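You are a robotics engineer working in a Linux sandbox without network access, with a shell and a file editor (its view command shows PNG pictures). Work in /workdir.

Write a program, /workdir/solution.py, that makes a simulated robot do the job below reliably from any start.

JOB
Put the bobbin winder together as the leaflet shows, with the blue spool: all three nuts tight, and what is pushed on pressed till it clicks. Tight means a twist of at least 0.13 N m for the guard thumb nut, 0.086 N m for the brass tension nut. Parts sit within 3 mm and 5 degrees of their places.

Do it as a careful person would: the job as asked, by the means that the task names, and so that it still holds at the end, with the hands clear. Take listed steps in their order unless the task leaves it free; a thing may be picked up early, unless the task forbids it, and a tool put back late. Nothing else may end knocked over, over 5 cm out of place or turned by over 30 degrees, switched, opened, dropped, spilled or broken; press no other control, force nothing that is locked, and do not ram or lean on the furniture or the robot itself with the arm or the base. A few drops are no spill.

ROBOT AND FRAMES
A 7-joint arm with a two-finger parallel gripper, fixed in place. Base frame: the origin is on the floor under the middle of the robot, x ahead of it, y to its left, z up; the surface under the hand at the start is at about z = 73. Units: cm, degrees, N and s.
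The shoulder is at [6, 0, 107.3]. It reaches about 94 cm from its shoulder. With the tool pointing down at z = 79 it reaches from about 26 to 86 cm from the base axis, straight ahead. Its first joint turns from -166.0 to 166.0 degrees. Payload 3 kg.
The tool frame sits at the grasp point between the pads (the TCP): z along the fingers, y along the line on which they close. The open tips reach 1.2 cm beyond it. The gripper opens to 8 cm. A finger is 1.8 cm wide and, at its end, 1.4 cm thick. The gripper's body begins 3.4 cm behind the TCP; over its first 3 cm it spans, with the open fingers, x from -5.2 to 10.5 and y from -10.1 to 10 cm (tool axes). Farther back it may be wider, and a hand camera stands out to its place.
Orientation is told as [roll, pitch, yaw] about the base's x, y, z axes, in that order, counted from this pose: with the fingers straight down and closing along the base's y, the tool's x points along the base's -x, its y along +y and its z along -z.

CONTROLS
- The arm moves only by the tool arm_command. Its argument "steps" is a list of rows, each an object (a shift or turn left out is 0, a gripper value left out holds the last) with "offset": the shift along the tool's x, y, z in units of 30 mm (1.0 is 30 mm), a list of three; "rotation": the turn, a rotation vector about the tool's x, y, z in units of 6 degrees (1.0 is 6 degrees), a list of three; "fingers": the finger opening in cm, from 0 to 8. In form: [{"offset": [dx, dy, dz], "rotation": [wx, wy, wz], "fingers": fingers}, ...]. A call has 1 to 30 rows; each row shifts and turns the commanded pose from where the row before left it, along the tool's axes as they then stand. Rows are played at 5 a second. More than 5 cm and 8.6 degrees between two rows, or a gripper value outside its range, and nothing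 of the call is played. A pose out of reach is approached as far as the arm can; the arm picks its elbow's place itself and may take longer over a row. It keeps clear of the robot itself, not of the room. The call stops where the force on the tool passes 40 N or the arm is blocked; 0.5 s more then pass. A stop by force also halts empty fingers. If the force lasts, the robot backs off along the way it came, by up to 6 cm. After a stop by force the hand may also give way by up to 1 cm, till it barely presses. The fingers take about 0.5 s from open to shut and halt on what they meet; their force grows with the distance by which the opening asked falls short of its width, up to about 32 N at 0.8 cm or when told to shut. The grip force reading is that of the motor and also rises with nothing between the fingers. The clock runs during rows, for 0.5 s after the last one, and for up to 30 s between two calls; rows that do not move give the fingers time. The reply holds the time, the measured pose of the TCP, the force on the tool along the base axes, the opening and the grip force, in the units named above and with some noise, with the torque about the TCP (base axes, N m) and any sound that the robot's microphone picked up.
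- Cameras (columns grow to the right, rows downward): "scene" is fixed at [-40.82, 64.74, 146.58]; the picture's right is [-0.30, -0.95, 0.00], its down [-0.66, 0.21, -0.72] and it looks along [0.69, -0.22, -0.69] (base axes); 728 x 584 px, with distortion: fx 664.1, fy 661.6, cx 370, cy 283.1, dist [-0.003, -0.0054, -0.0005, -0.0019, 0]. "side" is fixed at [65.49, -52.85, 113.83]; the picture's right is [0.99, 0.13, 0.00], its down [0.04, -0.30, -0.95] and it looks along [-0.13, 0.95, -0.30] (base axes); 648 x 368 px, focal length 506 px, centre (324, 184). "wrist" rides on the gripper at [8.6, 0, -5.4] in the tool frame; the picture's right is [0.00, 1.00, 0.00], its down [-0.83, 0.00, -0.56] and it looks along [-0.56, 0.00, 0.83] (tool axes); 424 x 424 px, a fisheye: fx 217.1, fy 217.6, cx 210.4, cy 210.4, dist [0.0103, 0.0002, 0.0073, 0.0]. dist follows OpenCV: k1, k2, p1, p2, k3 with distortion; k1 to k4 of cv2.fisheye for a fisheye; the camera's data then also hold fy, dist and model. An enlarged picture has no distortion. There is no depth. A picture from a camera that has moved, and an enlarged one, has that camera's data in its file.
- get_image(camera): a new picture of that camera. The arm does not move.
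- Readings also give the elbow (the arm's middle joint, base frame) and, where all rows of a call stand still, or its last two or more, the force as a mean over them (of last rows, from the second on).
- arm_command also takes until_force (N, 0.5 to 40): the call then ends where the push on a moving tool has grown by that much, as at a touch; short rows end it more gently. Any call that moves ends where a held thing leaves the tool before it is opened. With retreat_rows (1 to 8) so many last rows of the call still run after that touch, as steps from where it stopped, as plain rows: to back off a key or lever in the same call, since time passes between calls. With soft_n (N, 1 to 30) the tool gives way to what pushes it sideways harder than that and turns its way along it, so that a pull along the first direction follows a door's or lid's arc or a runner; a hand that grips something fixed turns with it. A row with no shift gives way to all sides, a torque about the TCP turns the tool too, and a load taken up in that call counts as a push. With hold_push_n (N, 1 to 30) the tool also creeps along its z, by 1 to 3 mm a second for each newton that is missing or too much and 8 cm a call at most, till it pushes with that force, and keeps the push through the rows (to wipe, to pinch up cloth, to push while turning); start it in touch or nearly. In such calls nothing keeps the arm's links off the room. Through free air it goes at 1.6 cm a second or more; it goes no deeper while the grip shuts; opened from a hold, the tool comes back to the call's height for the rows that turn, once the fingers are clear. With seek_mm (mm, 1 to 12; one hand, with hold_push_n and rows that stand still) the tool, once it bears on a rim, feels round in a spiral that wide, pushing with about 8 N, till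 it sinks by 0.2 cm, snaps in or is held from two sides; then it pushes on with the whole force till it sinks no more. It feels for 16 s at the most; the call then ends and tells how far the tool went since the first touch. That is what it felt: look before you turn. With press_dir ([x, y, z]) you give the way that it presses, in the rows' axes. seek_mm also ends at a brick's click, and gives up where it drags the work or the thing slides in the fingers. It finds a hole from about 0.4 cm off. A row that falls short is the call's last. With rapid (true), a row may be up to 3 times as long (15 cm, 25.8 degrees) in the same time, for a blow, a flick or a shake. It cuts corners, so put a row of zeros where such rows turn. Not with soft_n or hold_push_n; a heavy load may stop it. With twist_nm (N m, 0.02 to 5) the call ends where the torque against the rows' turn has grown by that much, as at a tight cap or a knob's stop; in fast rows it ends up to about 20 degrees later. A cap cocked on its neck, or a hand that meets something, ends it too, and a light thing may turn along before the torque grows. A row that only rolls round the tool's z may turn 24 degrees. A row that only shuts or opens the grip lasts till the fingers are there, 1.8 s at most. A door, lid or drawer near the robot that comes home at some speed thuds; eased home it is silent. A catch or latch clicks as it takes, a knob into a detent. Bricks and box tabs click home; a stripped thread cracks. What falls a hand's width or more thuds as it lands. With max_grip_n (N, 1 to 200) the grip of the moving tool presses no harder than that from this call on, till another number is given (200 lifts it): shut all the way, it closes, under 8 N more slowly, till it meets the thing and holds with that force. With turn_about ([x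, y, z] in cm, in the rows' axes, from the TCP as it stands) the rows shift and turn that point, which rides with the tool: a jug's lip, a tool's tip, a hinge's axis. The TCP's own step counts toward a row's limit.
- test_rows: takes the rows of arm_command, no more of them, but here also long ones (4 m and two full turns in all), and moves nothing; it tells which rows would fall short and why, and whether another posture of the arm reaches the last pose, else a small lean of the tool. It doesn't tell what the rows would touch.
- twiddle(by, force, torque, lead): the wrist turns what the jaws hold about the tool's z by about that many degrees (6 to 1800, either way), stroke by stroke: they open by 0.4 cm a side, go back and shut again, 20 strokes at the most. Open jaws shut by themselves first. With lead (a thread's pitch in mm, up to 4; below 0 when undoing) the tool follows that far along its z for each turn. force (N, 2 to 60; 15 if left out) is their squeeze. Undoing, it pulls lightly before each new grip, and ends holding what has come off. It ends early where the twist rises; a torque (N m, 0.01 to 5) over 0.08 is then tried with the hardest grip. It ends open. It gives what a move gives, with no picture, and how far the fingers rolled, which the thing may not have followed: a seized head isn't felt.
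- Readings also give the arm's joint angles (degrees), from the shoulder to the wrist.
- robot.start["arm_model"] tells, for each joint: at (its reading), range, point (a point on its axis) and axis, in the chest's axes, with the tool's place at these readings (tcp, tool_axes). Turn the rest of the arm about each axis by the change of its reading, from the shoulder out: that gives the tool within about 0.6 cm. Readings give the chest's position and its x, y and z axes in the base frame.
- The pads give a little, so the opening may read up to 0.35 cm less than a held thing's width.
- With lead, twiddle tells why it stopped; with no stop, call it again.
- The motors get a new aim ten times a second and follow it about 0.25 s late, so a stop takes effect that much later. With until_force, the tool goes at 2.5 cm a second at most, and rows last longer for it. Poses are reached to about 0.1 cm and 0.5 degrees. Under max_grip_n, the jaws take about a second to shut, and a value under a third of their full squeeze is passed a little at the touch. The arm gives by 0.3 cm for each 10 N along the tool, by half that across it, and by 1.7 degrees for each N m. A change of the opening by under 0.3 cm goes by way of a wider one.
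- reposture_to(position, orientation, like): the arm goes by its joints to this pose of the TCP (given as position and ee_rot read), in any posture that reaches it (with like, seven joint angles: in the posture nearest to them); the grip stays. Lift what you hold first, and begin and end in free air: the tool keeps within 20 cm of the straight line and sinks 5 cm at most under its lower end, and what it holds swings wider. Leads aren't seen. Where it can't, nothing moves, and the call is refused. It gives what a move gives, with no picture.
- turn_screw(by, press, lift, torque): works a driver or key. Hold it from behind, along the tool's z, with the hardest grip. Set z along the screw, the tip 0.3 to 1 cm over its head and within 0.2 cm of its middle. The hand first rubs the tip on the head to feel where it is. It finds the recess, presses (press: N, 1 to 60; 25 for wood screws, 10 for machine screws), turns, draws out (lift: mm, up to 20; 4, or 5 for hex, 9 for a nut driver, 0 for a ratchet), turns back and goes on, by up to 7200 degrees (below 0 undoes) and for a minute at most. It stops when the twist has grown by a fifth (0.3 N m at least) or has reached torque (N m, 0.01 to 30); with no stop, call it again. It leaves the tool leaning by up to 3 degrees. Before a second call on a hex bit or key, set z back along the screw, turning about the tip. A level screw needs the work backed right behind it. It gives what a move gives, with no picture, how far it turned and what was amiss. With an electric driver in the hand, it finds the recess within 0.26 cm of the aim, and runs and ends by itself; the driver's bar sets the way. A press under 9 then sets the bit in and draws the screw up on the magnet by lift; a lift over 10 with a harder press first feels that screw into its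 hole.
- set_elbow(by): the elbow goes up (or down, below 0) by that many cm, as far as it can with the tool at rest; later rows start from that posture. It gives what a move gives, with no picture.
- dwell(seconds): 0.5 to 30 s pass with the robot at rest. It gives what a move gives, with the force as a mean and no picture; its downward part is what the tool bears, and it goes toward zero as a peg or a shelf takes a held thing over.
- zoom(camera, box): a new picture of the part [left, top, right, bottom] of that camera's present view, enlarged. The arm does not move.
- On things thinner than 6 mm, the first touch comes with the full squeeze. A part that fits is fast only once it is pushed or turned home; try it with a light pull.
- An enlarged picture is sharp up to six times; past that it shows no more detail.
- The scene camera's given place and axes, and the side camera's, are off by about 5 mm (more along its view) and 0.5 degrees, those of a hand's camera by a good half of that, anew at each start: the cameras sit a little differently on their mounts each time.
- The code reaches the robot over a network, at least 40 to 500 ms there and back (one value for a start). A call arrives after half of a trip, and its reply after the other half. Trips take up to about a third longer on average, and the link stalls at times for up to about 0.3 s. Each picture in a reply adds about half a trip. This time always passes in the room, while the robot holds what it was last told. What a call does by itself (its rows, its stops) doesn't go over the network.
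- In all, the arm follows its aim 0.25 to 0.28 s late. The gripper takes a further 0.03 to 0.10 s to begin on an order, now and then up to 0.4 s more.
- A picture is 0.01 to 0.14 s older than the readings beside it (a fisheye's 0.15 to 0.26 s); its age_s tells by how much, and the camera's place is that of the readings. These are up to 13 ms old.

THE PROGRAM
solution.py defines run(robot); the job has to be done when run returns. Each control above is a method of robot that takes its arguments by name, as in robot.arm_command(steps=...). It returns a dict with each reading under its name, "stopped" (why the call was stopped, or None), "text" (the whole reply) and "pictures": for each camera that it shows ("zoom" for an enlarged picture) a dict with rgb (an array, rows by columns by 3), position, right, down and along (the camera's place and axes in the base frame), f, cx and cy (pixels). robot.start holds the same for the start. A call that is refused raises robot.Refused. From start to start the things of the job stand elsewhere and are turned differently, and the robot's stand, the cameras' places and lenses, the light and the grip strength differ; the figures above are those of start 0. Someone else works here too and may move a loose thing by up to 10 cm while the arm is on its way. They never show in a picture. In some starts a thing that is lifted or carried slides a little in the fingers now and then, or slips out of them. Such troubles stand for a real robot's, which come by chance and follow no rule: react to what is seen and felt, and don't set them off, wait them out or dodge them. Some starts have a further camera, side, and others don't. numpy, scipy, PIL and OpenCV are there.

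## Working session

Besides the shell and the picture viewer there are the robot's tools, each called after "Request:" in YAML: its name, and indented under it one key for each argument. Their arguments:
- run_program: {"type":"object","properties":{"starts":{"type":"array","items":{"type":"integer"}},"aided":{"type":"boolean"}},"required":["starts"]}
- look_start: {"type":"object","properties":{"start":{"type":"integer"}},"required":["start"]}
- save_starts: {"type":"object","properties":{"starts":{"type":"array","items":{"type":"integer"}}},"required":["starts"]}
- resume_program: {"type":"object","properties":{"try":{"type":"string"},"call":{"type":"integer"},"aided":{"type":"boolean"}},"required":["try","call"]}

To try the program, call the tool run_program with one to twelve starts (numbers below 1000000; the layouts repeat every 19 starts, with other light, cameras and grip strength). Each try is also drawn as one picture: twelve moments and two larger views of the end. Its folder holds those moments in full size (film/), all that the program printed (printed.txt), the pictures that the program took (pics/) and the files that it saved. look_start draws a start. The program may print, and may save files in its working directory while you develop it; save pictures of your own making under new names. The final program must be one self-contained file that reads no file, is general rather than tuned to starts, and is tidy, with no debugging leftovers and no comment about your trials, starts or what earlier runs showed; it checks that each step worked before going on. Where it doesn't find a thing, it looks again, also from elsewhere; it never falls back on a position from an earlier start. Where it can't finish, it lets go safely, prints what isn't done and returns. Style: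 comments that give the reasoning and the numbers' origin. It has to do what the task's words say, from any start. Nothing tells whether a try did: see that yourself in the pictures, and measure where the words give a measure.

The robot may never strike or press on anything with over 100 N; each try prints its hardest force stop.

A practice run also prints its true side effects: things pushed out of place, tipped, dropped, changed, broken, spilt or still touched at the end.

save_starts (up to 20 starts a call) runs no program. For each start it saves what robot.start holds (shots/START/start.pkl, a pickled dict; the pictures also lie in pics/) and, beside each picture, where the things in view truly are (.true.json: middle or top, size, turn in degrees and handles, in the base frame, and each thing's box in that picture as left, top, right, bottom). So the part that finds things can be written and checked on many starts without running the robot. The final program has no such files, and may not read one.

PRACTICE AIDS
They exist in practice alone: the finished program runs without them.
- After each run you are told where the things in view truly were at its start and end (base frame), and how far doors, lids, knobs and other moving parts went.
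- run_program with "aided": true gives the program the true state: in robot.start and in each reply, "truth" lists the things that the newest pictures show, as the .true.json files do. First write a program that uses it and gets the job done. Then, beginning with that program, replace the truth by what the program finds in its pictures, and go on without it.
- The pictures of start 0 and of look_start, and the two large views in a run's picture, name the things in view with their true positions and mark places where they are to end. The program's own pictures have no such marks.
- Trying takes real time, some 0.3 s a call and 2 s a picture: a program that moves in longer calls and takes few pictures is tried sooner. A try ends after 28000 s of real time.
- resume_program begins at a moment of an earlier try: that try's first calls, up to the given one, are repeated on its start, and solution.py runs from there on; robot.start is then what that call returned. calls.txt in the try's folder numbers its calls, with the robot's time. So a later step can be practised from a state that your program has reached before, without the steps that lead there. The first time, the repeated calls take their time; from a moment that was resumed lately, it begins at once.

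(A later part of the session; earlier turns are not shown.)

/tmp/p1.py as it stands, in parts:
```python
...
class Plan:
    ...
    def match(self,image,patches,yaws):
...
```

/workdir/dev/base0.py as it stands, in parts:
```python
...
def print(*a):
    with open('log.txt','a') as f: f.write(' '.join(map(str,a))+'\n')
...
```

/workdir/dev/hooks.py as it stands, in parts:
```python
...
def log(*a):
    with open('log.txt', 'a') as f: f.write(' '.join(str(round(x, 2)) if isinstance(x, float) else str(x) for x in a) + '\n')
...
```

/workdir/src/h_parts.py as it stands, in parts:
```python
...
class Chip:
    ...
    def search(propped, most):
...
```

```bash
cd /workdir; cat src/i_plans.py
```

```text
# ----------------------------------------------------------------------------------------------
# Choosing how to take a part and where to put it. Lower costs are better.
# ----------------------------------------------------------------------------------------------

# `way` is the part's kind, or one of its other ways. `yaw` is about the way the fingers close. `lean` counts from the part's
# axis, but from the vertical in a `rough` grip, which only serves to carry. Where room or reach is lacking,
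# the guard is taken off its middle (`shift`), and any part with the pads' edge (`short`) or askew.
Grip = collections.namedtuple('Grip', 'way rough yaw lean shift short skew')
LEANS = (0, 7, 15, 25, 35, 45, 53, 62)
STEEPEST = 56                       # tilted farther than this, the hand meets the table
HAND_ROOM = 0.3                     # the least that the hand keeps from anything
RELEASE = 0.8                       # how much wider than a part the fingers open to let it go


def bare_grip(thing, grip):
    """The tool's pose for a grip, without regard to what is in the way, and the part's width between the pads."""
    kind, pose, wish = grip.way, thing.pose, heading(grip.yaw)
    if kind.symmetry == 1:
        line = pose.R[:, 1]
    elif 12 < pose.tilt < 168:      # the hand is 20 cm wide, so only a level line leaves it room
        line = unit(cross(Z, pose.axis))
    else:
        line = unit(wish - (wish @ pose.axis) * pose.axis)
    line = turn(Z * grip.skew) @ line * np.sign(line @ wish)
    up = Z if grip.rough else pose.axis
    down = unit((up @ line) * line - up)
    R = np.column_stack([cross(line, down), line, down]) @ turn(-Y * grip.lean)
    pivot, width, skew = pose((grip.shift, 0, kind.pivot)), kind.width, np.radians(abs(grip.skew))
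    if kind.symmetry == 1:
        width = (width + 1.4 * np.sin(skew)) / np.cos(skew)
    elif skew:
        across = (pose(thing.shape.corners) - pivot) @ line
        pivot, width = pivot + line * (across.max() + across.min()) / 2, np.ptp(across)
    return Pose(pivot - (kind.tips + TIP - kind.pivot) * R[:, 2] - grip.short * unit(flat(R[:, 2])), R), width


def pad_cover(thing, grip, tool):
    """The length of the part that the pads cover; their edge may miss a round part's middle by a little."""
    low, high = grip.way.band
    line = tool.local(thing.pose([(grip.shift, 0, z) for z in np.linspace(low, high, 40)]))
    beyond = min(0.1 * grip.way.width, 0.3) * (grip.short > 0)
    covered = (np.abs(line[:, 0]) < 0.85 + beyond) & (line[:, 2] > TIP - PAD) & (line[:, 2] < TIP + beyond)
    return (high - low) * covered.mean()


def take(room, thing, grip, hand_room=HAND_ROOM):
    """(cost, tool's pose, opening) of a grip raised till the fingertips are free, or None if it has no room."""
    options, (lowest, width) = [], bare_grip(thing, grip)
    for opening, cost in ((min(width + 1.6, 8.0), 0.0), (min(width + 0.9, 8.0), 0.5)):
        tool, fingers = lowest, np.vstack([finger_skin(round(gap, 1)) for gap in (opening, min(width + 0.5, 8.0))])
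        for _ in range(6):
            lacking = 0.15 - room.clearance(tool(fingers), enough=0.15)
            if lacking < 0.03:
                break
            tool, cost = tool.shifted(Z * lacking), cost + lacking
        if lacking >= 0.03 or pad_cover(thing, grip, tool) < min(0.35, np.ptp(grip.way.band) / 2):
            continue
        hand = room.clearance(tool(HAND), enough=1.5)
        if hand >= hand_room and within_reach(tool, -0.2):
            beside = room.clearance(tool(fingers) + 0.6 * Z, [thing], 0.7)
            options.append((cost + (1.5 - hand) + 4 * (0.7 - beside), tool, opening))
    return min(options, key=lambda option: option[0], default=None)


def posture_cost(tool):
    """Grows with the tool's tilt, towards the ends of joint 7's range and of the reach, and as the wrist gets straight."""
    stretch, twist, bend = posture(tool)
    twist = abs(twist - np.mean(TWIST_RANGE)) / (np.ptp(TWIST_RANGE) / 2)
    return (angle_between(tool.axis, -Z) / 15 + twist ** 2 + 20 * max(0.0, twist - 1) + max(0.0, stretch - 70.8)
            + max(0.0, STRAIGHT_WRIST + 5 - bend) / 8)


def cheapest_first(candidates, weigh):
    """Takes (cost so far, item) pairs and yields what `weigh` makes of the items, as (further cost, ...),
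    cheapest first. An item is only weighed when it might be the next."""
    waiting = []
    for cost, item in [*sorted(candidates, key=lambda candidate: candidate[0]), (np.inf, None)]:
        waiting.sort(key=lambda entry: entry[0])
        while waiting and waiting[0][0] <= cost:
            yield waiting.pop(0)[1]
        weighed = item is not None and weigh(item)
        if weighed:
            waiting.append((cost + weighed[0], (item, *weighed[1:])))


def grips(room, thing, most_lean, rough, makeshift):
    """Yields (grip, tool's pose, opening) for the grips that have room, `makeshift` ones included or not."""
    pose, shifts, skews = thing.pose, [0], [0]
    if thing.kind.symmetry == 1:
        yaws, shifts, skews = pose.yaw + np.array([-90, 90]), (0, -2.5, 2.5, -5, 5), (0, -15, 15, -28, 28)
    elif 12 < pose.tilt < 168:
        yaws, skews = bearing(pose.axis) + np.array([-90, 90]), (0, -20, 20, -40, 40, -60, 60, 90)
        if thing.shape is SPOOL_PIN:    # as it swings square between the pads, it would lever the winder aside
            skews = [0]
    else:
        yaws = np.arange(0, 360, 15)
    leans = {side * lean for lean in LEANS for side in (-1, 1) if lean <= most_lean}
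    choices = itertools.product(thing.kind.ways if rough else [thing.kind], [rough], yaws, leans, shifts,
                                *(((0, 0.5), skews) if makeshift else ([0], [0])))
    tools = {grip: bare_grip(thing, grip)[0] for grip in itertools.starmap(Grip, choices)}
    return cheapest_first([(posture_cost(tool) + abs(grip.lean) / 30 * (not rough) + abs(grip.shift) / 3 + 4 * grip.short
                            + abs(grip.skew) / 8, grip) for grip, tool in tools.items()
                           if angle_between(tool.axis, -Z) < STEEPEST and within_reach(tool, -0.3)],
                          lambda grip: take(room, thing, grip))


def gripped(thing, grip, tool):
    """The part's pose in the tool's frame once the pads have centred and squared it. A round part is
    as good one way round as another, so its y is taken to run from pad to pad."""
    hold = tool.inverse() * thing.pose
    if grip.skew or grip.short:
        return hold
    pivot = hold((grip.shift, 0, grip.way.pivot))
    hold = hold.turned(turn_vector(swing(hold.axis, hold.axis * (1, 0, 1))), pivot)
    if thing.kind.symmetry == 1:
        hold = hold.turned(turn_vector(swing(hold.R[:, 1], Y * np.sign(hold.R[1, 1]))), pivot)
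    elif not thing.kind.symmetry:
        hold = Pose(hold.p, np.column_stack([cross(Y, hold.axis), Y, hold.axis]))
    return hold.shifted(-Y * pivot[1])


class Place:
    """Where a part is to be put. Its pose may be turned about the vertical by any of `yaws`, a dict of their
    costs. `depth` is how far it slides onto a pin or into a hole on the way down, or 0 on open ground, and
    `guide` is the shape and pose of what has that pin or hole. A place on the winder is told with the
    pose of its `body`."""

    def __init__(self, pose, yaws, depth=0.0, guide=None, body=None):
        self.pose, self.yaws, self.depth, self.guide, self.body = pose, yaws, depth, guide, body

    def move(self, motion):
        self.pose, self.guide = motion * self.pose, (self.guide[0], motion * self.guide[1])

    def follow(self, body):
        self.move(body * self.body.inverse())
        self.body = body

    def turned(self, thing, yaw):
        return self.pose.turned((self.pose.axis if self.depth else Z) * yaw, self.pose(thing.shape.middle))


ANY_YAW = dict.fromkeys(range(0, 360, 15), 0.0)
CAMERA = np.array([8.6, 0.0, -5.4])


def placings(room, thing, hold, place):
    """Yields (yaw, tool's pose) for the turns of a place at which the part and the hand have room."""
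    def weigh(yaw):
        tool, pose = tools[yaw], place.turned(thing, yaw)
        hand = room.clearance(tool(HAND), [thing], 1.5)
        # On open ground it does no harm if the fingertips touch a little before the part.
        fingers = tool(finger_skin(round(thing.width + RELEASE, 1))) + Z * (0.0 if place.depth else 0.3)
        if hand < HAND_ROOM or room.clearance(fingers, [thing], 0.1) < 0.0:
            return None
        cost = (1.5 - hand) + 4 * (0.6 - room.clearance(fingers + 0.6 * Z, [thing], 0.6))
        if not place.depth:
            return (cost, tool) if room.vacant(pose(thing.shape.points), thing) else None
        eye, mouth = tool(CAMERA) + Z * (place.depth + 2.0), pose((0, 0, place.depth + 0.1))[None]
        return cost + 1.5 * any(shape.hides(at.local(mouth), at.local(eye), 0.3).any() for shape, at in room.solids([thing])
                                if shape.distance(at.local(mouth)) > 0.5), tool

    tools = {yaw: place.turned(thing, yaw) * hold.inverse() for yaw in place.yaws}
    return cheapest_first([(place.yaws[yaw] + posture_cost(tool), yaw) for yaw, tool in tools.items()
                           if (place.depth or angle_between(tool.axis, -Z) < STEEPEST) and within_reach(tool)
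                           and within_reach(tool.shifted(Z * (place.depth + 4)))], weigh)


def seat(room, step):
    """A step's place. One on another part goes by where that part was seen to be."""
    pose, guide = step.seat, (BODY_TOP, room.body)
    if step.on:
        base = room.base(step)
        pose, guide = base.pose * Pose(Z * (step.seat.p[2] + step.short - base.pose.p[2])), (base.shape, room.body * base.pose)
    yaws = dict.fromkeys(range(0, 360, 360 // step.kind.symmetry), 0.0) if step.kind.symmetry else ANY_YAW
    return Place(room.body * pose, yaws, step.depth, guide, room.body)


def open_spots(room, thing, count=10):
    """Level spots well within reach with room all round, the nearest first and none close to another."""
    spots = room.table([(x, y, 0) for x in np.arange(-54, 55, 2) for y in np.arange(-20, 21, 2)])
    around = np.vstack([circle(0, 0, 0, r, 0.8)[0] for r in np.linspace(0.5, min(thing.shape.size + 1.5, 4.0), 4)])
    chosen = []
    for spot in sorted(spots, key=lambda spot: norm(flat(spot - thing.middle)) + abs(radius(spot) - 60)):
        spot = flat(spot) + Z * room.ground(spot)
        if 45 < radius(spot) < 72 and all(norm(spot - other) > 4.5 for other in chosen) and room.vacant(spot + around, thing):
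            chosen.append(spot)
            if len(chosen) == count:
                break
    return chosen


def upright_rests(room, thing, step):
    """Places where a part can stand while the hand takes a better grip."""
    if thing.shape in SPIGOTS:
        holes = [perch for perch in room.perches(thing.kind)
                 if all(norm(other.pose.p - perch.p) > 2.0 for other in room.loose if other is not thing and not other.lost)]
        places = [Place(room.body * step.seat, ANY_YAW, step.depth, (BODY_TOP, room.body), room.body)]
        places += [Place(hole, ANY_YAW, step.depth, (SOCKET, hole.shifted(-Z * SOCKET_FLOOR))) for hole in holes]
        return [place for place in places if radius(place.pose.p) < 77]
    # Set down at the twist that it will have on the body, a guard can be taken with any grip that serves there.
    twist = room.body.yaw - azimuth(room.body.p)
    yaws = {yaw: abs(wrap(yaw)) / 40 for yaw in ANY_YAW} if thing.kind.symmetry else ANY_YAW
    return [Place(standing(spot, azimuth(spot) + twist), yaws) for spot in open_spots(room, thing)]


def lying(shape, R, spot):
    """The pose at which a shape that is turned by R touches the ground over a spot."""
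    pose = Pose((0, 0, 0), R)
    return pose.shifted(spot - flat(pose(shape.middle)) - Z * shape.lowest(pose))


def righting_tilts(thing):
    """Tilts from which a fallen part topples nearer to upright than it is, with 12 degrees to spare; the best first."""
    if thing.kind.symmetry or thing.shape in SPIGOTS:
        return []
    rests, tilts = toppling(thing.shape), []
    for rest in resting_tilts(thing.shape):
        if rest < thing.pose.tilt - 30:
            limit = np.flatnonzero(rests == rest)[-1] - 12
            tilts += [(rest + limit) / 2, limit]
    return tilts


def tilted_rests(room, thing, tilt):
    """Places for a part at a tilt about the line between the pads."""
    return [Place(lying(thing.shape, turn(Y * side * tilt), spot), ANY_YAW)
            for spot in open_spots(room, thing, 4) for side in (-1, 1)]


def nearer_rests(room, thing):
    """Places for a part just as it lies. With its top towards the robot, the hand can best lean over it."""
    return [Place(lying(thing.shape, turn(Z * (azimuth(spot) + 180 - bearing(thing.pose.axis))) @ thing.pose.R, spot),
                  {yaw: abs(wrap(yaw)) / 20 * (45 < thing.pose.tilt < 168) for yaw in ANY_YAW})
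            for spot in open_spots(room, thing)]


# The part's pose (one that is alike at both ends may be seen the other way up), how it is taken, where it
# goes (None for its seat) and the tool's pose there.
Move = collections.namedtuple('Move', 'pose grip tool place there')


@contextlib.contextmanager
def supposing(thing, pose):
    """Plans as if a thing were elsewhere."""
    known, thing.pose = thing.pose, pose
    try:
        yield
    finally:
        thing.pose = known


def best_move(room, thing, step, regripped, approve, carry=True):
    """The best approved way to get a part nearer to its seat, or None: straight there; else to stand somewhere
    for a better grip; else to be turned over; else to be carried to where one of these will work."""
    poses = [thing.pose]
    if thing.either_way:
        poses.append(flipped(thing.shape, thing.pose))
        poses = sorted((pose for pose in poses if pose.tilt < 110), key=lambda pose: pose.axis @ heading(azimuth(pose.p)))

    @functools.cache
    def leads_on(place, yaw):
        pose = place.turned(thing, yaw)
        same = norm(pose(thing.shape.middle) - thing.middle) < 3.0 and angle_between(pose.axis, thing.pose.axis) < 20
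        if same or leads_on.cache_info().currsize > 12:     # each of these looks ahead takes seconds
            return False
        with supposing(thing, pose):
            return best_move(room, thing, step, True, lambda move: True, False) is not None

    def first(find_places, most_lean, rough=False, carrying=False):
        for pose in poses:
            with supposing(thing, pose):
                places, hopeless = None, set()
                for grip, tool, _ in grips(room, thing, most_lean, rough, carrying):
                    places = find_places() if places is None else places
                    hold = tool.inverse() * pose if carrying else gripped(thing, grip, tool)
                    thing.width = bare_grip(thing, grip)[1]
                    for place in places:
                        # What a lean allows at a place doesn't depend on the side from which a round part was taken.
                        alike = place, grip.way, round(bearing(hold.axis[[0, 2]]) / 4)
                        if alike in hopeless and not carrying and not thing.kind.symmetry:
                            continue
                        yaw, there = next((found for found in itertools.islice(placings(room, thing, hold, place), 4)
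                                           if not carrying or leads_on(place, found[0])), (None, None))
                        if there is None:
                            hopeless.add(alike)
                            continue
                        if carrying:    # the place is told by the hold as the pads leave it, and only one yaw leads on
                            place = Place(there * gripped(thing, grip, tool), {0: 0.0, -15: 5.0, 15: 5.0})
                        move = Move(pose, grip, tool, place, there)
                        if approve(move):
                            return move
        return None

    # The tilt of a small, squat part in the fingers is hard to see, so it should be known from the start.
    if poses[0].tilt < (4 if thing.shape.squat and not thing.kind.symmetry else 12):
        move = first(lambda: [seat(room, step)], 45 if regripped else 15)
        if move:
            return move._replace(place=None)
    move = first(lambda: upright_rests(room, thing, step), 62)
    with supposing(thing, poses[0]):
        tilts = righting_tilts(thing)
    for tilt in tilts:
        move = move or first(lambda: tilted_rests(room, thing, tilt), 53, rough=True)
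    return move or (first(lambda: nearer_rests(room, thing), 53, rough=True, carrying=True) if carry else None)


def nudges(room, thing):
    """Yields the tool's poses at the start and the end of pushes with shut fingers that slide a part to
    where it can be taken."""
    shape, fingers = thing.shape, finger_skin(0.0)
    points, floor = thing.pose(shape.corners) + 0.25 * Z, shape.lowest(thing.pose)
    touching = min(room.clearance(points, [thing]), 0.0) - 0.05

    def behind(way, yaw, lean, aside):
        tool = hand_pose(thing.middle + aside * cross(Z, way), yaw, lean)
        tool = tool.shifted(Z * (floor + 0.15 - tool(fingers)[:, 2].min()) - flat(TIP * tool.axis))
        while shape.distance(thing.pose.local(tool(fingers))).min() < 0.4:
            tool = tool.shifted(-0.2 * way)
        return tool

    def weigh(shift):
        way, shares = unit(shift), np.linspace(0, 1, int(norm(shift)) + 2)
        if any(room.clearance(points + s * shift, [thing], 0.1) < touching for s in shares):
            return None
        tools = [behind(way, bearing(way) + yaw, lean, aside)
                 for yaw in range(0, 360, 90) for lean in (0, -25, 25, -35, 45) for aside in (0, -0.6, 0.6)]
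        for tool in sorted(tools, key=posture_cost):
            path = [tool.shifted(s * shift) for s in shares]
            if all(within_reach(pose, -0.2) and room.clearance(pose(fingers), [thing], 0.1) >= 0.1
                   and room.clearance(pose(HAND), [thing], HAND_ROOM) >= HAND_ROOM for pose in path):
                end = thing.middle + shift
                with supposing(thing, thing.pose.shifted(shift + Z * (room.ground(end) - room.ground(thing.middle)))):
                    return next(grips(room, thing, 53, True, False), None) and (posture_cost(tool), path[0], path[-1])
        return None

    shifts = [length * heading(room.body.yaw + a) for length in (4, 7, 11) for a in range(0, 360, 15)]
    costs = [(norm(shift) / 4 + max(0.0, radius(end) - 65) / 3 + 3 * (room.ground(end) < floor - 1.0), shift)
             for shift in shifts for end in [thing.middle + shift] if room.on_table(end, 6.0)]
    return (found[1:] for found in cheapest_first(costs, weigh))
```

```bash
cd /workdir; cat src/f_room.py; cat dev/rooms.py; cat /tmp/t2.py; cat dev/dropper.py
```

```text
# ----------------------------------------------------------------------------------------------
# What stands where, and whether the hand has room.
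# ----------------------------------------------------------------------------------------------

def box_skin(xs, ys, zs, spacing):
    """Points on the faces of a box."""
    ticks = [np.linspace(a, b, int(np.ceil(abs(b - a) / spacing)) + 1) for a, b in (xs, ys, zs)]
    grid = np.stack(np.meshgrid(*ticks, indexing='ij'), -1)
    skin = np.ones(grid.shape[:3], bool)
    skin[1:-1, 1:-1, 1:-1] = False
    return grid[skin]


def hand_skin():
    """Points on the hand behind the fingers, in the tool's frame, as the side camera shows it."""
    palm = box_skin((-1.9, 1.9), (-10.2, 10.2), (-10.8, -3.5), 0.7)
    palm[:, 0] *= np.interp(palm[:, 2], (-10.8, -3.5), (2.7 / 1.9, 1.0))
    corners = np.array([(9.6, -5.0), (10.9, -7.0), (8.8, -8.5), (7.5, -6.6), (9.6, -5.0), (8.8, -8.5), (2.7, -9.2)])
    camera = [(x, y, z) for a, b in zip(corners, corners[1:]) for x, z in np.linspace(a, b, 6) for y in (-1.4, 0, 1.4)]
    wrist = [circle(0, 0, z, 5.0, 1.5)[0] for z in np.arange(-11, -26, -2.0)]
    return np.vstack([palm, camera, box_skin((-5.2, -2.9), (-2, 2), (-8.3, -4.5), 0.9),
                      box_skin((-2.5, 2.5), (-8.8, 10.7), (-14.5, -10.8), 1.9), *wrist])


HAND = hand_skin()


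@functools.cache
def finger_skin(gap):
    """Points on the fingers at an opening; what touches reaches the task's 1.2 cm beyond the TCP."""
    return np.vstack([box_skin((-min(a, 0.9), min(a, 0.9)), (y - b, y + b), (z0, TIP if z1 > 0 else z1), 0.45)
                      for _, y, z0, z1, a, b in finger_shape(gap).boxes])


@functools.cache
def assembly(mounted, above):
    """One shape, in the body's frame, for what its fittings and some mounted things have above a height."""
    pieces, boxes = [BODY_TOP.pieces], [BODY_TOP.boxes]
    for thing in mounted:
        x, y, z = thing.pose.p
        pieces.append(thing.shape.pieces + (x, y, z, z, 0, 0))
        boxes.append(thing.shape.boxes + (x, y, z, z, 0, 0))
    solids = [[(x, y, max(z0, above), z1, a, b) for x, y, z0, z1, a, b in np.vstack(rows) if z1 > above + 0.05]
              for rows in (pieces, boxes)]
    return Shape(*solids, BODY_TOP.holes)


class Room:
    """What is known of the table and all that stands on it."""

    def __init__(self):
        self.level = TABLE
        self.table = self.leaflet = self.body = None
        self.boards = []
        self.loose = [Thing(step.kind) for step in STEPS] + [Thing(KINDS['green spool'])]
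        self.mounted = []               # things whose poses count from the body's

    def solids(self, skip=()):
        """The shapes and poses of all that is known, but for the things (or the shape BODY) in `skip`."""
        solids = [(LEAFLET, self.leaflet), (BODY, self.body), *zip(BOARDS, self.boards)]
        return ([(shape, pose) for shape, pose in solids if pose is not None and shape not in skip]
                + [(thing.shape, self.body * thing.pose) for thing in self.mounted if thing not in skip]
                + [(thing.shape, thing.pose) for thing in self.loose if not thing.lost and thing not in skip])

    def fix(self, thing, step):
        """Counts a loose part as mounted at a step's seat."""
        self.loose.remove(thing)
        thing.pose = Pose(step.seat.p, self.body.R.T @ thing.pose.R)
        self.mounted.append(thing)

    def base(self, step):
        """The mounted part on which a step's part goes, if any."""
        return next((thing for thing in self.mounted if thing.kind.name == step.on), None)

    def twins(self, thing):
        """The mounted things of the same kind as a loose one."""
        return [other for other in self.mounted if other.kind is thing.kind]

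    def winder(self):
        """The body's fittings and the parts on them as one shape."""
        return assembly(tuple(self.mounted), 0.0)

    def decks(self):
        """The winder's level faces, the body's and the wheel's or the guard's over it:
        (pose of its middle, half sizes, what stands on it)."""
        tops = {WHEEL: (1.0, (2.1, 2.1)), GUARD: (GUARD.top, GUARD.boxes[0, 4:])}
        faces = [(Pose(), BODY_SIZE)] + [(thing.pose * Pose(Z * tops[thing.shape][0]), tops[thing.shape][1])
                                         for thing in self.mounted if thing.shape in tops][-1:]
        return [(self.body * face, size, assembly(tuple(self.mounted), face.p[2])) for face, size in faces]

    @property
    def ceiling(self):
        """The height of the highest thing on the body."""
        return self.level + BODY_HEIGHT + max([BODY.top] + [thing.pose.p[2] + thing.shape.top for thing in self.mounted])

    def ground(self, points):
        """The height of the table, the board or the winder under points."""
        height = self.level + BOARD_HEIGHT * np.any([within(board, BOARD_SIZE, points) for board in self.boards], 0)
        for deck, size, _ in self.decks():
            height = np.where(within(deck, size, points, -0.3), deck.p[2], height)     # its edges are rounded
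        return height

    def on_table(self, points, margin):
        middle = self.table * Pose(Y * TABLE_BACK / 2)
        return within(middle, np.add(TABLE_SIZE, (0, TABLE_BACK / 2)), points, -margin)

    def under_leaflet(self, points):
        """Which points lie over the leaflet's foot, a sheet that reaches back from its lower edge."""
        return within(self.leaflet * LEAFLET_LEAN.inverse() * Pose((0, 12, 0)), (21.5, 12.0), points)

    def perches(self, kind=None):
        """The places on the boards that take a kind of part, or any: pegs for flat rings, sockets for spigots."""
        pegs = [self.boards[0] * Pose((*peg, PEG_SHOULDER)) for peg in PEGS]
        sockets = [board * Pose((*socket, SOCKET_FLOOR)) for board, socket in zip(self.boards, SOCKETS)]
        return pegs * (kind is None or kind.shape in (DISC, FELT)) + sockets * (kind is None or kind.shape in SPIGOTS)

    def pins(self, kind):
        """The poses of a kind of part that has fallen onto its pin, or was left on it."""
        steps = STEPS[len(self.mounted):][:1]
        return [self.body * step.seat.shifted(Z * z) for step in steps if step.kind is kind for z in (0.0, 0.6)]

    def vacant(self, points, thing):
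        """Whether the ground under points is level, on the table and free of all but one thing."""
        ground = self.ground(np.vstack([points + 0.4 * by for by in (X, -X, Y, -Y)]))
        floor = flat(points) + Z * ground[0]
        return (np.ptp(ground) == 0 and ground[0] < self.level + 1.0 and within(self.table, TABLE_SIZE, floor, -2.5).all()
                and self.clearance(floor + 1.0 * Z, [thing], 1.0) > 0.95
                and all(np.linalg.norm(floor - other.middle, axis=1).min() > min(other.shape.size, 3.0) + 1.0
                        for other in self.loose if other is not thing and not other.lost))

    def clearance(self, points, skip=(), enough=3.0):
        """How near points come to anything, up to `enough`."""
        nearest = min(enough, points[:, 2].min() - self.level)
        low, high = points.min(0), points.max(0)
        for shape, pose in self.solids(skip):
            middle = pose(shape.middle)
            if norm(middle - np.clip(middle, low, high)) > shape.size + nearest:
                continue
            local = pose.local(points)
            near = (local[:, 2] < shape.top + nearest) & (np.hypot(local[:, 0], local[:, 1]) < shape.radius + nearest)
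            if near.any():
                nearest = min(nearest, shape.distance(local[near]).min())
            if nearest < 0:
                break
        return nearest


exec(open('/workdir/dev/data.py').read())
def load_room(d,name='room'):
    r=pickle.load(open(f'/workdir/runs/{d}/{name}.pkl','rb'));room=Room();P=lambda p:None if p is None else Pose(*p)
    room.level=r['level'];room.table,room.leaflet,room.body=P(r['table']),P(r['leaflet']),P(r['body']);room.boards=[P(b) for b in r['boards']]
    room.loose=[Thing(KINDS[k],P(p)) for k,p,l in r['loose']]
    for t,(k,p,l) in zip(room.loose,r['loose']): t.lost=l
    room.mounted=[Thing(KINDS[k],P(p)) for k,p in r['mounted']];room.n=r['n']
    return room
def check_room(room,s):
    T=truth(s);out=[]
    for th in room.loose:
        if th.lost: out.append('LOST '+th.kind.name);continue
        c=[t for t in T if t['kind']==th.kind.name]
        if c:
            t=min(c,key=lambda t:norm(t['centre']-th.middle));e=norm(flat(t['centre']-th.middle));dz=th.middle[2]-room.level+73-t['centre'][2]
            dt=min(abs(th.pose.tilt-t['tilt']),abs(180-th.pose.tilt-t['tilt']) if th.kind.reversible else 999)
            if e>(.4 if t['tilt']<60 or th.kind.reversible else .8) or abs(dz)>.25 or dt>6: out.append('%s ERR %.1f dz %.1f tilt %d/%d'%(th.kind.name,e,dz,th.pose.tilt,t['tilt']))
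    return '; '.join(out)
exec(open('/workdir/dev/rooms.py').read())
import time
def log(*a): pass
def V(run,*ns): return [load_view('/workdir/runs/%s/v/%04d.pkl'%(run,n)) for n in ns]
def pin(run,k,ns):
    room=load_room(run,'room%d'%k);step=STEPS[k]
    th=min([t for t in room.loose if t.kind is step.kind],key=lambda t:0);shape=th.shape
    views=V(run,*ns)
    for v in views: v.blockers=room.solids([th,*room.twins(th)])
    home=room.body*step.seat;length=step.depth+step.short
    starts=[home.shifted(Z*h) for h in np.arange(0,length,0.3)]
    starts += [starts[-1].turned(tilt * heading(a)) for tilt in (10, 20) for a in range(0, 360, 45)]
    starts += [room.body * twin.pose for twin in room.twins(th) if shape is DISC]
    if len(ns)==1: m,p=best_fit(views,shape,starts,(0.03, 0.03, 1.0, 1e-3, 1e-3, 20.0),0.2)
    else: m,p=best_fit(views,shape,starts,(0.1,0.1,1,10,10,20),min(0.17*shape.size,0.6))
    print(run,step.kind.name,ns,home.local(p.p),round(p.tilt),[round(agreement([v],th.shape,p)[0],2) for v in views])
pin('025_start108',14,(4896,4898));pin('025_start112',9,(597,599));pin('025_start112',9,(623,625));pin('025_start112',9,(672,))
import re,glob
for d in sorted(glob.glob('/workdir/runs/02[45]_*')):
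    run=os.path.basename(d);k=None;L=open(d+'/log.txt').read().split('\n');cl=[]
    for l in L:
        if l.startswith('STEP'): k=int(l.split()[1])
        m=re.match(r'   #(\d+) look (\w+)',l)
        if m and m[2]=='seat' and k==9 and run!='025_start112' and run.startswith('024'): pin(run,k,(int(m[1]),))
        if m and m[2]=='close': cl.append(int(m[1]))
        if l.startswith('NOTE close'):
            if not('guide post' in l or 'spool pin' in l) and run not in('025_start113','025_start108','025_start111'): pin(run,k,tuple(cl[-2:])); print('      was',l[11:])

# ---- drop injection (development only) ----
_rng = np.random.default_rng(int(os.getcwd().split('start')[-1]) + 1000)
_drops = collections.Counter()
_go0 = Scout.go
def _go(self, goal, fingers=None, rest=3):
    th = self.held
    if th is not None and _drops[th] < 1 and id(th) not in _spared:
        if _rng.random() < DROP_P.get(th.kind.name, 0.35):
            legs = self.route(goal)
            if legs:
                poses = legs[0] + legs[1] + legs[2]
                k = int(_rng.integers(1, len(poses)))
                _drops[th] += 1
                self.arm.follow(poses[:k + 3], self.arm.gap + 1.5, 0, max(0, k - 1))
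                self.arm.follow([], 0.0, rest=3)
                log('NOTE injected drop', th.kind.name, poses[k].p, 'body frame', self.room.body.local(poses[k].p), 'gap', self.arm.gap)
                raise Stuck('injected drop')
        _spared.add(id(th))
    return _go0(self, goal, fingers, rest)
_spared = set(); DROP_P = {"thumb nut": .45, "brass nut": .6, "speed knob": .5, "spool cap": .6, "tension disc": .4}
Scout.go = _go
_do0 = Fitter.do
def _do(self, step):
    try:
        _do0(self, step)
    except Stuck as why:
        log('NOTE FAILED STEP', step.kind.name, why); print('FAILED', step.kind.name, why)
        thing = next(t for t in self.room.loose if t.kind is step.kind and (t.lost or sum(u.kind is step.kind and u.lost for u in self.room.loose) == 0))
        thing.pose = self.room.body * step.seat; self.room.fix(thing, step)
        if step.kind.name in ('drive wheel', 'spool pin', 'wheel guard', 'motor pulley', 'felt pad', 'blue spool'): raise
Fitter.do = _do
```

View /tmp/a1.png

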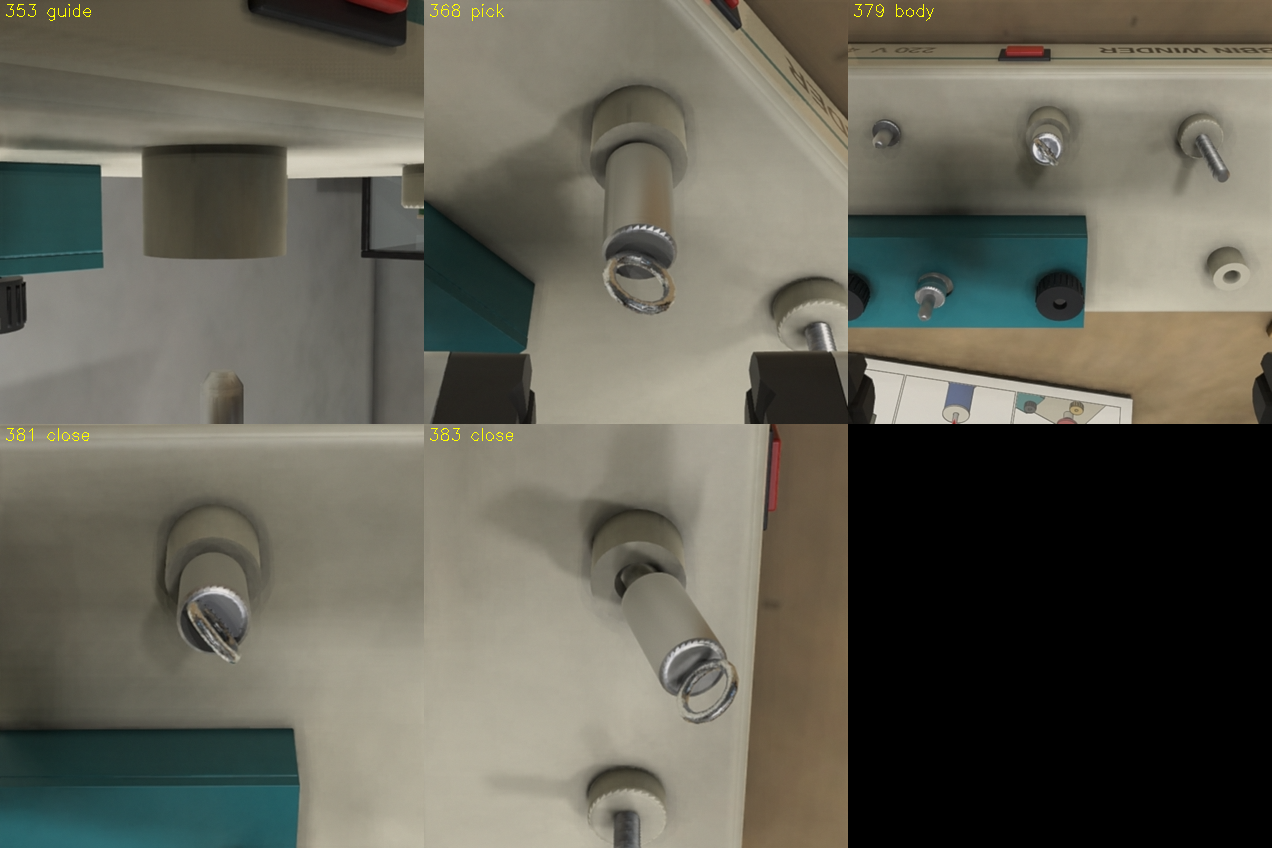

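```bash
cd /workdir; grep -n "" runs/028_start127/log.txt | sed -n '/#368 /,/#384 /p' | cut -c1-260; echo; cat dev/hooks.py | head -60
```

```text
476:   #368 look pick [37.21 46.05 79.66] 3.41
477:MEASURE guide post [37.18 46.11 77.24] tilt 0.0 yaw -6.4 moved [-0.03  0.06  0.  ] 0.76
478:   #369 t=706 mv {'steps': 1} f=2.80 [37.14, 46.18, 84.52] [-0.1, -0.1, 105.4] F [0.8, 0.0, 0.3] gap 2.84 0.1 
479:   #370 t=708 mv {'steps': 4, 'until_force': 6.0}  [37.12, 46.06, 81.48] [0.0, 0.0, 105.0] F [0.1, -1.1, 0.0] gap 2.84 0.0 
480:   #371 t=709 mv {'steps': 4, 'until_force': 6.0}  [37.18, 46.16, 79.95] [0.0, 0.0, 105.0] F [-0.1, 0.7, 0.2] gap 2.84 0.1 
481:   #372 t=710 mv {'steps': 2} f=0.00 [37.18, 46.16, 79.96] [0.0, 0.0, 105.0] F [-1.1, -0.2, -0.5] gap 1.12 34.6 ['mean force: [0.12, 0.09, 0.03]']
482:GRIP guide post 1.12 1.2 34.6 miss [ 0.    0.05 -0.04] [0.   0.   0.01]
483:   #373 t=712 mv {'steps': 4, 'until_force': 15.0}  [37.21, 46.08, 82.95] [0.0, 0.0, 105.0] F [0.2, -0.6, -0.1] gap 1.12 34.0 
484:   #374 test True [37.17 46.05 80.  ]
485:   #375 t=716 mv {'steps': 15}  [37.17, 46.01, 85.42] [0.1, -0.1, 77.4] F [0.2, -0.4, -0.1] gap 0.12 33.7 ['mean force: [0.25, -0.19, -0.04]']
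486:THREAD the guide post slipped out
487:STUCK the guide post slipped out
488:   #376 t=717 mv {'steps': 3}  [37.17, 46.0, 85.42] [0.1, -0.1, 77.4] F [-0.2, -0.1, 0.5] gap 0.12 34.2 ['mean force: [0.03, 0.05, 0.05]']
489:   #377 t=718 mv {'steps': 2} f=2.00 [37.17, 46.0, 85.42] [0.1, -0.1, 76.9] F [-0.4, 0.3, -0.2] gap 2.03 0.1 ['mean force: [-0.06, 0.13, 0.07]']
490:   #378 t=722 mv {'steps': 14} f=8.00 [36.5, 45.92, 91.66] [0.0, 0.4, 56.3] F [-0.1, -0.7, 0.1] gap 7.96 0.1 ['mean force: [-0.01, -0.2, 0.36]']
491:   #379 look body [39.28 50.   77.24] 9.0
492:BODY [ 0.02 -0.01  0.  ] 0.39 0.73 674
493:   #380 t=725 mv {'steps': 12} f=8.00 [36.2, 44.6, 89.79] [0.1, -0.1, 55.8] F [0.3, -0.4, 0.0] gap 7.96 0.1 ['mean force: [0.25, 0.11, -0.07]']
494:   #381 look close [37.21 45.97 80.33] 3.53
495:   #382 t=731 mv {'steps': 23} f=8.00 [38.51, 45.11, 89.84] [-0.1, 0.2, 145.6] F [0.1, 0.4, -0.2] gap 7.96 0.0 ['mean force: [0.21, -0.16, 0.14]']
496:   #383 look close [37.21 45.97 80.33] 3.53
497:NOTE close guide post [37.27 45.92 78.51] tilt 20.1 yaw -28.9 [0.38, 0.37]
498:   #384 t=737 mv {'steps': 23} f=8.00 [31.19, 37.15, 95.67] [-0.1, 0.1, 55.9] F [-0.2, -0.9, 0.1] gap 7.96 0.1 ['mean force: [0.14, -0.18, 0.15]']



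# ---- development hooks (not in the final program) ----
import pickle, time, os, sys
from PIL import Image
np.set_printoptions(precision=2, suppress=True, linewidth=200)
_T0 = time.time()
def log(*a):
    with open('log.txt', 'a') as f: f.write(' '.join(str(round(x, 2)) if isinstance(x, float) else str(x) for x in a) + '\n')
_N = [0]
def _wrap_arm():
    call0, look0, init0 = Arm.command, Arm.look, Arm.__init__
    def init(self, robot):
        init0(self, robot)
        pickle.dump({k: v for k, v in robot.start.items() if k != 'pictures'} | {'pictures': {'wrist': robot.start['pictures'].get('wrist')}}, open('start.pkl', 'wb'))
    def call(self, rows, **a):
        stopped = call0(self, rows, **a); r = self.reading; a = dict(steps=rows, **a); control = 'mv'
        _N[0] += 1
        known = ('stops so far', 't', 'position', 'ee_rot', 'ft_force', 'wrist_torque', 'finger_gap', 'grip_force', 'joint angles', 'elbow', 'chest', 'joints allow')
        extra = [l for l in r['text'].split('\n') if not l.startswith(tuple(k + (':' if k not in ('chest', 'joints allow') else '') for k in known))]
        b = {k: (len(v) if k == 'steps' else (round(v, 2) if isinstance(v, float) else v)) for k, v in a.items()}
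        f = [s['fingers'] for s in a.get('steps', []) if 'fingers' in s]
        log('   #%d t=%.0f' % (_N[0], r['t']), control.replace('arm_command', 'mv'), b, ('f=%.2f' % f[0]) if f else '', r['position'], r['ee_rot'], 'F', r['ft_force'], 'gap', r['finger_gap'], r['grip_force'], extra or '')
        return stopped
    def look(self, point, half):
        box = self.lens.box((self.tool * self.lens.mount).local(point), half)
        r = self.robot.zoom(camera='wrist', box=box); p = r['pictures']['zoom']
        _N[0] += 1
        v = View(p, self.lens, self.gap); v.n = _N[0]
        os.makedirs('v', exist_ok=True)
        pickle.dump(dict(p, rgb=cv2.imencode('.png', p['rgb'])[1], gap=self.gap, point=np.array(point), half=half, truth=r.get('truth'), tag=TAG[0], wood=self.lens.wood,
                         error=(self.lens.error.p, self.lens.error.R), given=(self.lens.given.p, self.lens.given.R)), open('v/%04d.pkl' % _N[0], 'wb'))
        log('   #%d look' % _N[0], TAG[0], np.array(point), half)
        return v
    reaches0 = Arm.reaches
    def reaches(self, poses):
        _N[0] += 1; r = reaches0(self, poses); log('   #%d test' % _N[0], r, poses[-1].p); return r
    Arm.command, Arm.look, Arm.__init__, Arm.reaches = call, look, init, reaches
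TAG = ['']
_wrap_arm()

def desc(p): return '%s tilt %.1f yaw %.1f' % (np.round(p.p, 2), p.tilt, p.yaw)
def save_room(room, name='room'):
    P = lambda p: None if p is None else (p.p, p.R)
    pickle.dump(dict(n=_N[0], level=room.level, table=P(room.table), leaflet=P(room.leaflet), body=P(room.body), boards=[P(b) for b in room.boards],
                     loose=[(t.kind.name, P(t.pose), t.lost) for t in room.loose], mounted=[(t.kind.name, P(t.pose)) for t in room.mounted]), open(name + '.pkl', 'wb'))
def save_state(f, done):
    log('STEP', done, STEPS[done].kind.name, 'call', _N[0], 't', f.arm.reading['t'], 'cpu', time.process_time())
    save_room(f.room, 'room%d' % done)
    L = f.arm.lens
    pickle.dump(dict(given=(L.given.p, L.given.R), error=(L.error.p, L.error.R), wood=L.wood, data=L.data, side=L.side, facing=f.facing, rounds=f.rounds), open('lens.pkl', 'wb'))
```

```bash
cd /workdir; awk '/^STEP 8/{f=1} f' runs/028_start131/log.txt | head -60 | cut -c1-260
```

```text
STEP 8 tension disc call 462 t 889.2 cpu 153.45
   #463 test True [24.96 56.77 75.5 ]
   #464 test True [45.14 56.48 78.88]
MOVE tension disc [24.97 56.76 74.6 ] tilt 0.4 yaw -45.8 r 59.85 (0.0, 0.4) (False, np.int64(195), 0, 0, 0, 0) None
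   #465 t=894 mv {'steps': 20} f=4.20 [25.08, 56.9, 85.47] [-0.2, 0.3, 105.0] F [-0.2, -0.4, -0.6] gap 4.16 0.0 ['mean force: [-0.09, -0.12, 0.17]']
   #466 look pick [24.97 56.76 74.8 ] 2.3
MEASURE tension disc [24.95 56.74 74.6 ] tilt 0.0 yaw -45.8 moved [-0.02 -0.02  0.  ] 0.92
   #467 t=895 mv {'steps': 1} f=4.20 [24.9, 56.76, 85.49] [-0.2, 0.3, 105.0] F [-0.6, -0.4, 0.2] gap 4.16 0.0 
   #468 t=899 mv {'steps': 8, 'until_force': 6.0}  [24.89, 56.72, 79.99] [-0.1, -0.2, 105.1] F [0.6, 0.0, 0.0] gap 4.16 0.0 ['mean force: [0.11, -0.1, -0.18]']
   #469 look pick [24.95 56.74 74.8 ] 2.3
MEASURE tension disc [24.96 56.76 74.6 ] tilt 0.0 yaw -45.8 moved [ 0.02  0.01 -0.  ] 0.92
   #470 t=900 mv {'steps': 1} f=4.20 [24.95, 56.77, 79.97] [0.4, -0.1, 105.0] F [0.0, 0.0, 0.2] gap 4.16 0.0 
   #471 t=902 mv {'steps': 3, 'until_force': 6.0}  [25.03, 56.74, 77.03] [-0.1, -0.1, 105.1] F [-0.2, 0.2, 0.3] gap 4.16 0.0 
   #472 t=903 mv {'steps': 5, 'until_force': 6.0}  [24.93, 56.7, 75.49] [-0.1, -0.1, 105.1] F [0.3, 0.1, 0.0] gap 4.16 0.0 
   #473 t=904 mv {'steps': 2} f=0.00 [24.95, 56.69, 75.5] [-0.1, -0.1, 105.1] F [0.6, -0.7, 1.3] gap 2.29 25.3 ['mean force: [0.5, -0.21, 0.11]']
GRIP tension disc 2.29 2.6 25.3 miss [-0.03 -0.06 -0.01] [ 0.02 -0.01  0.01]
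   #474 t=906 mv {'steps': 4, 'until_force': 15.0}  [24.95, 56.57, 78.51] [-0.1, -0.1, 105.1] F [-0.3, 0.1, -0.8] gap 2.29 25.1 
   #475 test True [45.14 56.44 78.87]
   #476 t=910 mv {'steps': 16}  [44.93, 56.29, 84.57] [0.1, 0.1, 97.3] F [-1.0, 0.1, -0.1] gap 0.39 24.8 ['mean force: [0.17, 0.11, -0.23]']
   #477 look body [45.14 56.48 77.98] 9.0
BODY [-0.05 -0.05 -0.  ] -0.0 0.75 453
   #478 t=912 mv {'steps': 5, 'until_force': 6.0}  [45.17, 56.5, 84.07] [0.1, 0.1, 97.3] F [0.1, 0.8, 0.1] gap 0.39 25.2 ['mean force: [0.03, 0.18, 0.16]']
   #479 look guide [45.08 56.43 80.7 ] 2.5
GUIDE [ 0.03  0.01 -0.  ] 0.71 201
   #480 look hold [45.16 56.54 83.38] 1.9
HOLD tension disc [ 0.28 -0.03 -0.15] [-0.41 24.52  0.  ] 0.49
   #481 t=914 mv {'steps': 4}  [45.22, 56.54, 83.84] [-0.6, -24.8, 97.7] F [-0.3, 0.2, -0.2] gap 0.39 24.5 
   #482 t=915 mv {'steps': 3, 'until_force': 6.0}  [45.15, 56.41, 83.2] [-0.6, -24.7, 97.7] F [0.2, 0.0, -0.3] gap 0.39 25.0 ["stopped in row 2: the force on the tool changed by as much as was asked; the commanded pose now lies on the row's line, as far along 
   #483 t=916 mv {'steps': 3, 'until_force': 6.0}  [45.17, 56.43, 83.19] [-0.6, -24.7, 97.7] F [-0.5, -0.2, 2.0] gap 0.39 25.4 ["stopped in row 2: the force on the tool changed by as much as was asked; the commanded pose now lies on the row's line, as far alon
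THREAD the hand did not get through (stopped in row 2: the force on the tool changed by as much as was asked; the commanded pose now lies on the row's line, as far along as the tool got)
   #484 test True [45.08 56.41 78.77]
   #485 t=919 mv {'steps': 13}  [45.09, 56.38, 84.26] [-0.6, -24.9, 112.7] F [0.8, 0.3, -0.1] gap 0.39 25.6 ['mean force: [-0.04, 0.07, -0.06]']
   #486 look body [45.11 56.44 77.98] 9.0
BODY [ 0.02  0.04 -0.  ] -0.15 0.73 610
   #487 t=921 mv {'steps': 5, 'until_force': 6.0}  [45.14, 56.5, 84.07] [-0.6, -24.4, 112.7] F [-0.7, 0.3, -0.8] gap 0.39 25.0 ['mean force: [-0.13, 0.08, 0.01]']
   #488 look guide [45.13 56.5  80.7 ] 2.5
GUIDE [-0.02 -0.07 -0.  ] 0.75 128
   #489 look hold [45.17 56.52 83.48] 1.9
HOLD tension disc [-0.75  0.    0.39] [-5.25  3.05  2.38] 0.62
THREAD the tension disc sits otherwise in the fingers than it should
THREAD the tension disc cannot be brought to its place as it is held
STUCK the tension disc cannot be brought to its place as it is held
   #490 t=923 mv {'steps': 3}  [45.14, 56.5, 84.07] [-0.6, -24.4, 112.7] F [0.3, -0.4, -0.1] gap 0.39 25.0 ['mean force: [-0.14, -0.28, -0.1]']
   #491 t=924 mv {'steps': 2} f=3.40 [45.14, 56.5, 84.07] [-0.6, -24.4, 112.7] F [-0.2, -0.7, 0.0] gap 3.4 0.1 ['mean force: [-0.16, 0.04, -0.09]']
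   #492 t=930 mv {'steps': 20} f=8.00 [49.59, 52.62, 91.44] [0.1, 0.3, 50.3] F [0.6, 0.2, 0.4] gap 8.0 0.1 ['mean force: [0.17, -0.12, -0.07]']
   #493 look body [52.42 56.14 77.2 ] 9.0
BODY [-0.  0. -0.] 0.05 0.75 777
   #494 t=933 mv {'steps': 13} f=8.00 [44.68, 55.67, 89.07] [0.0, 0.1, 55.0] F [0.2, 0.1, -0.6] gap 8.0 0.0 ['mean force: [0.01, 0.22, -0.07]']
   #495 look close [45.1  56.49 79.79] 3.41
   #496 t=938 mv {'steps': 23} f=8.00 [46.05, 55.91, 89.0] [0.0, 0.1, 145.1] F [0.0, -1.3, 0.3] gap 8.0 0.1 ['mean force: [-0.06, -0.01, -0.05]']
   #497 look close [45.1  56.49 79.79] 3.41
NOTE close tension disc [44.99 56.61 77.79] tilt 13.7 yaw -36.8 [0.34, 0.29]
   #498 t=944 mv {'steps': 23} f=8.00 [39.15, 48.76, 95.45] [0.2, -0.2, 55.8] F [0.3, -0.1, -0.3] gap 8.0 0.0 ['mean force: [-0.02, 0.0, 0.13]']
   #499 look find [44.85 57.3  73.  ] 15.0
   #500 t=950 mv {'steps': 24} f=8.00 [46.55, 56.59, 97.65] [0.0, 19.9, 155.6] F [0.4, 0.5, -0.7] gap 8.0 0.1 ['mean force: [0.02, 0.17, -0.14]']
   #501 look find [44.85 57.3  73.  ] 15.0
REVIEW brass nut 0.8
REVIEW spool pin 0.67
   #502 t=956 mv {'steps': 24} f=8.00 [42.11, 60.87, 90.23] [-0.1, 0.0, 59.5] F [-0.8, -0.4, -0.1] gap 8.0 0.1 ['mean force: [-0.04, 0.05, 0.02]']
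   #503 look seed [43.92 63.85 77.7 ] 3.5
```

```bash
cd /workdir; cat > /tmp/gaps.py <<'E'
import re,glob,os
for d in sorted(glob.glob('/workdir/runs/0*')):
    if not os.path.exists(d+'/log.txt'): continue
    held=None
    L=open(d+'/log.txt').read().split('\n')
    for i,l in enumerate(L):
        m=re.match(r'GRIP (.*?) ([\d.]+) ([\d.]+) ',l)
        if m: held=[m[1],float(m[2])]; continue
        m=re.search(r'gap ([\d.]+) ([\d.]+)',l)
        if m and held and l.startswith('   #'):
            if ' f=' in l: held=None; continue
            g=float(m[1])
            if abs(g-held[1])>0.2:
                print(os.path.basename(d),held[0],held[1],'->',g,l.split()[0],'left' if 'left the tool' in l else '', 'thud' if 'thud' in l else '', 'until' if 'until' in l else '', 'push' if 'push' in l else '')
                held[1]=g
                if g<0.1: held=None
E
python3 /tmp/gaps.py | grep -v '^00[0-9]' | head -120
```

```text
018_start4 drive wheel 1.3 -> 0.01 #99 left   
019_start5 motor pulley 1.8 -> 0.0 #123 left   
019_start5 motor pulley 1.78 -> 0.0 #147   until 
019_start7 spool pin 0.52 -> 0.0 #744 left   
019_start7 spool pin 0.5 -> 0.0 #768 left  until 
020_start10 spool cap 1.4 -> 0.0 #1059 left   
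020_start10 spool cap 1.44 -> 0.0 #1081 left thud  
020_start14 thumb nut 2.09 -> 0.0 #217 left  until 
020_start9 tension disc 2.48 -> 0.0 #847 left   
023_start35 thumb nut 2.11 -> 0.0 #649 left   
023_start35 thumb nut 2.04 -> 0.01 #2231 left   
023_start35 brass nut 2.5 -> 0.0 #3293 left  until 
023_start35 brass nut 2.52 -> 0.02 #3325 left  until 
023_start35 brass nut 2.53 -> 0.01 #3436 left  until 
023_start35 brass nut 2.52 -> 0.02 #3544 left  until 
024_start102 thumb nut 1.99 -> 0.01 #275 left thud  
024_start106 brass nut 2.49 -> 0.0 #745 left   
025_start110 speed knob 2.62 -> 0.02 #715 left thud  
025_start113 tension disc 2.31 -> 0.0 #618   until 
028_start127 guide post 1.12 -> 0.12 #375    
028_start128 blue spool 3.26 -> 0.0 #689 left thud  
028_start131 tension disc 2.29 -> 0.39 #476    
028_start131 tension disc 2.26 -> 0.37 #931   until 
028_start133 spring 1.44 -> 0.0 #495 left thud  
028_start135 speed knob 2.58 -> 0.01 #433 left thud  
```

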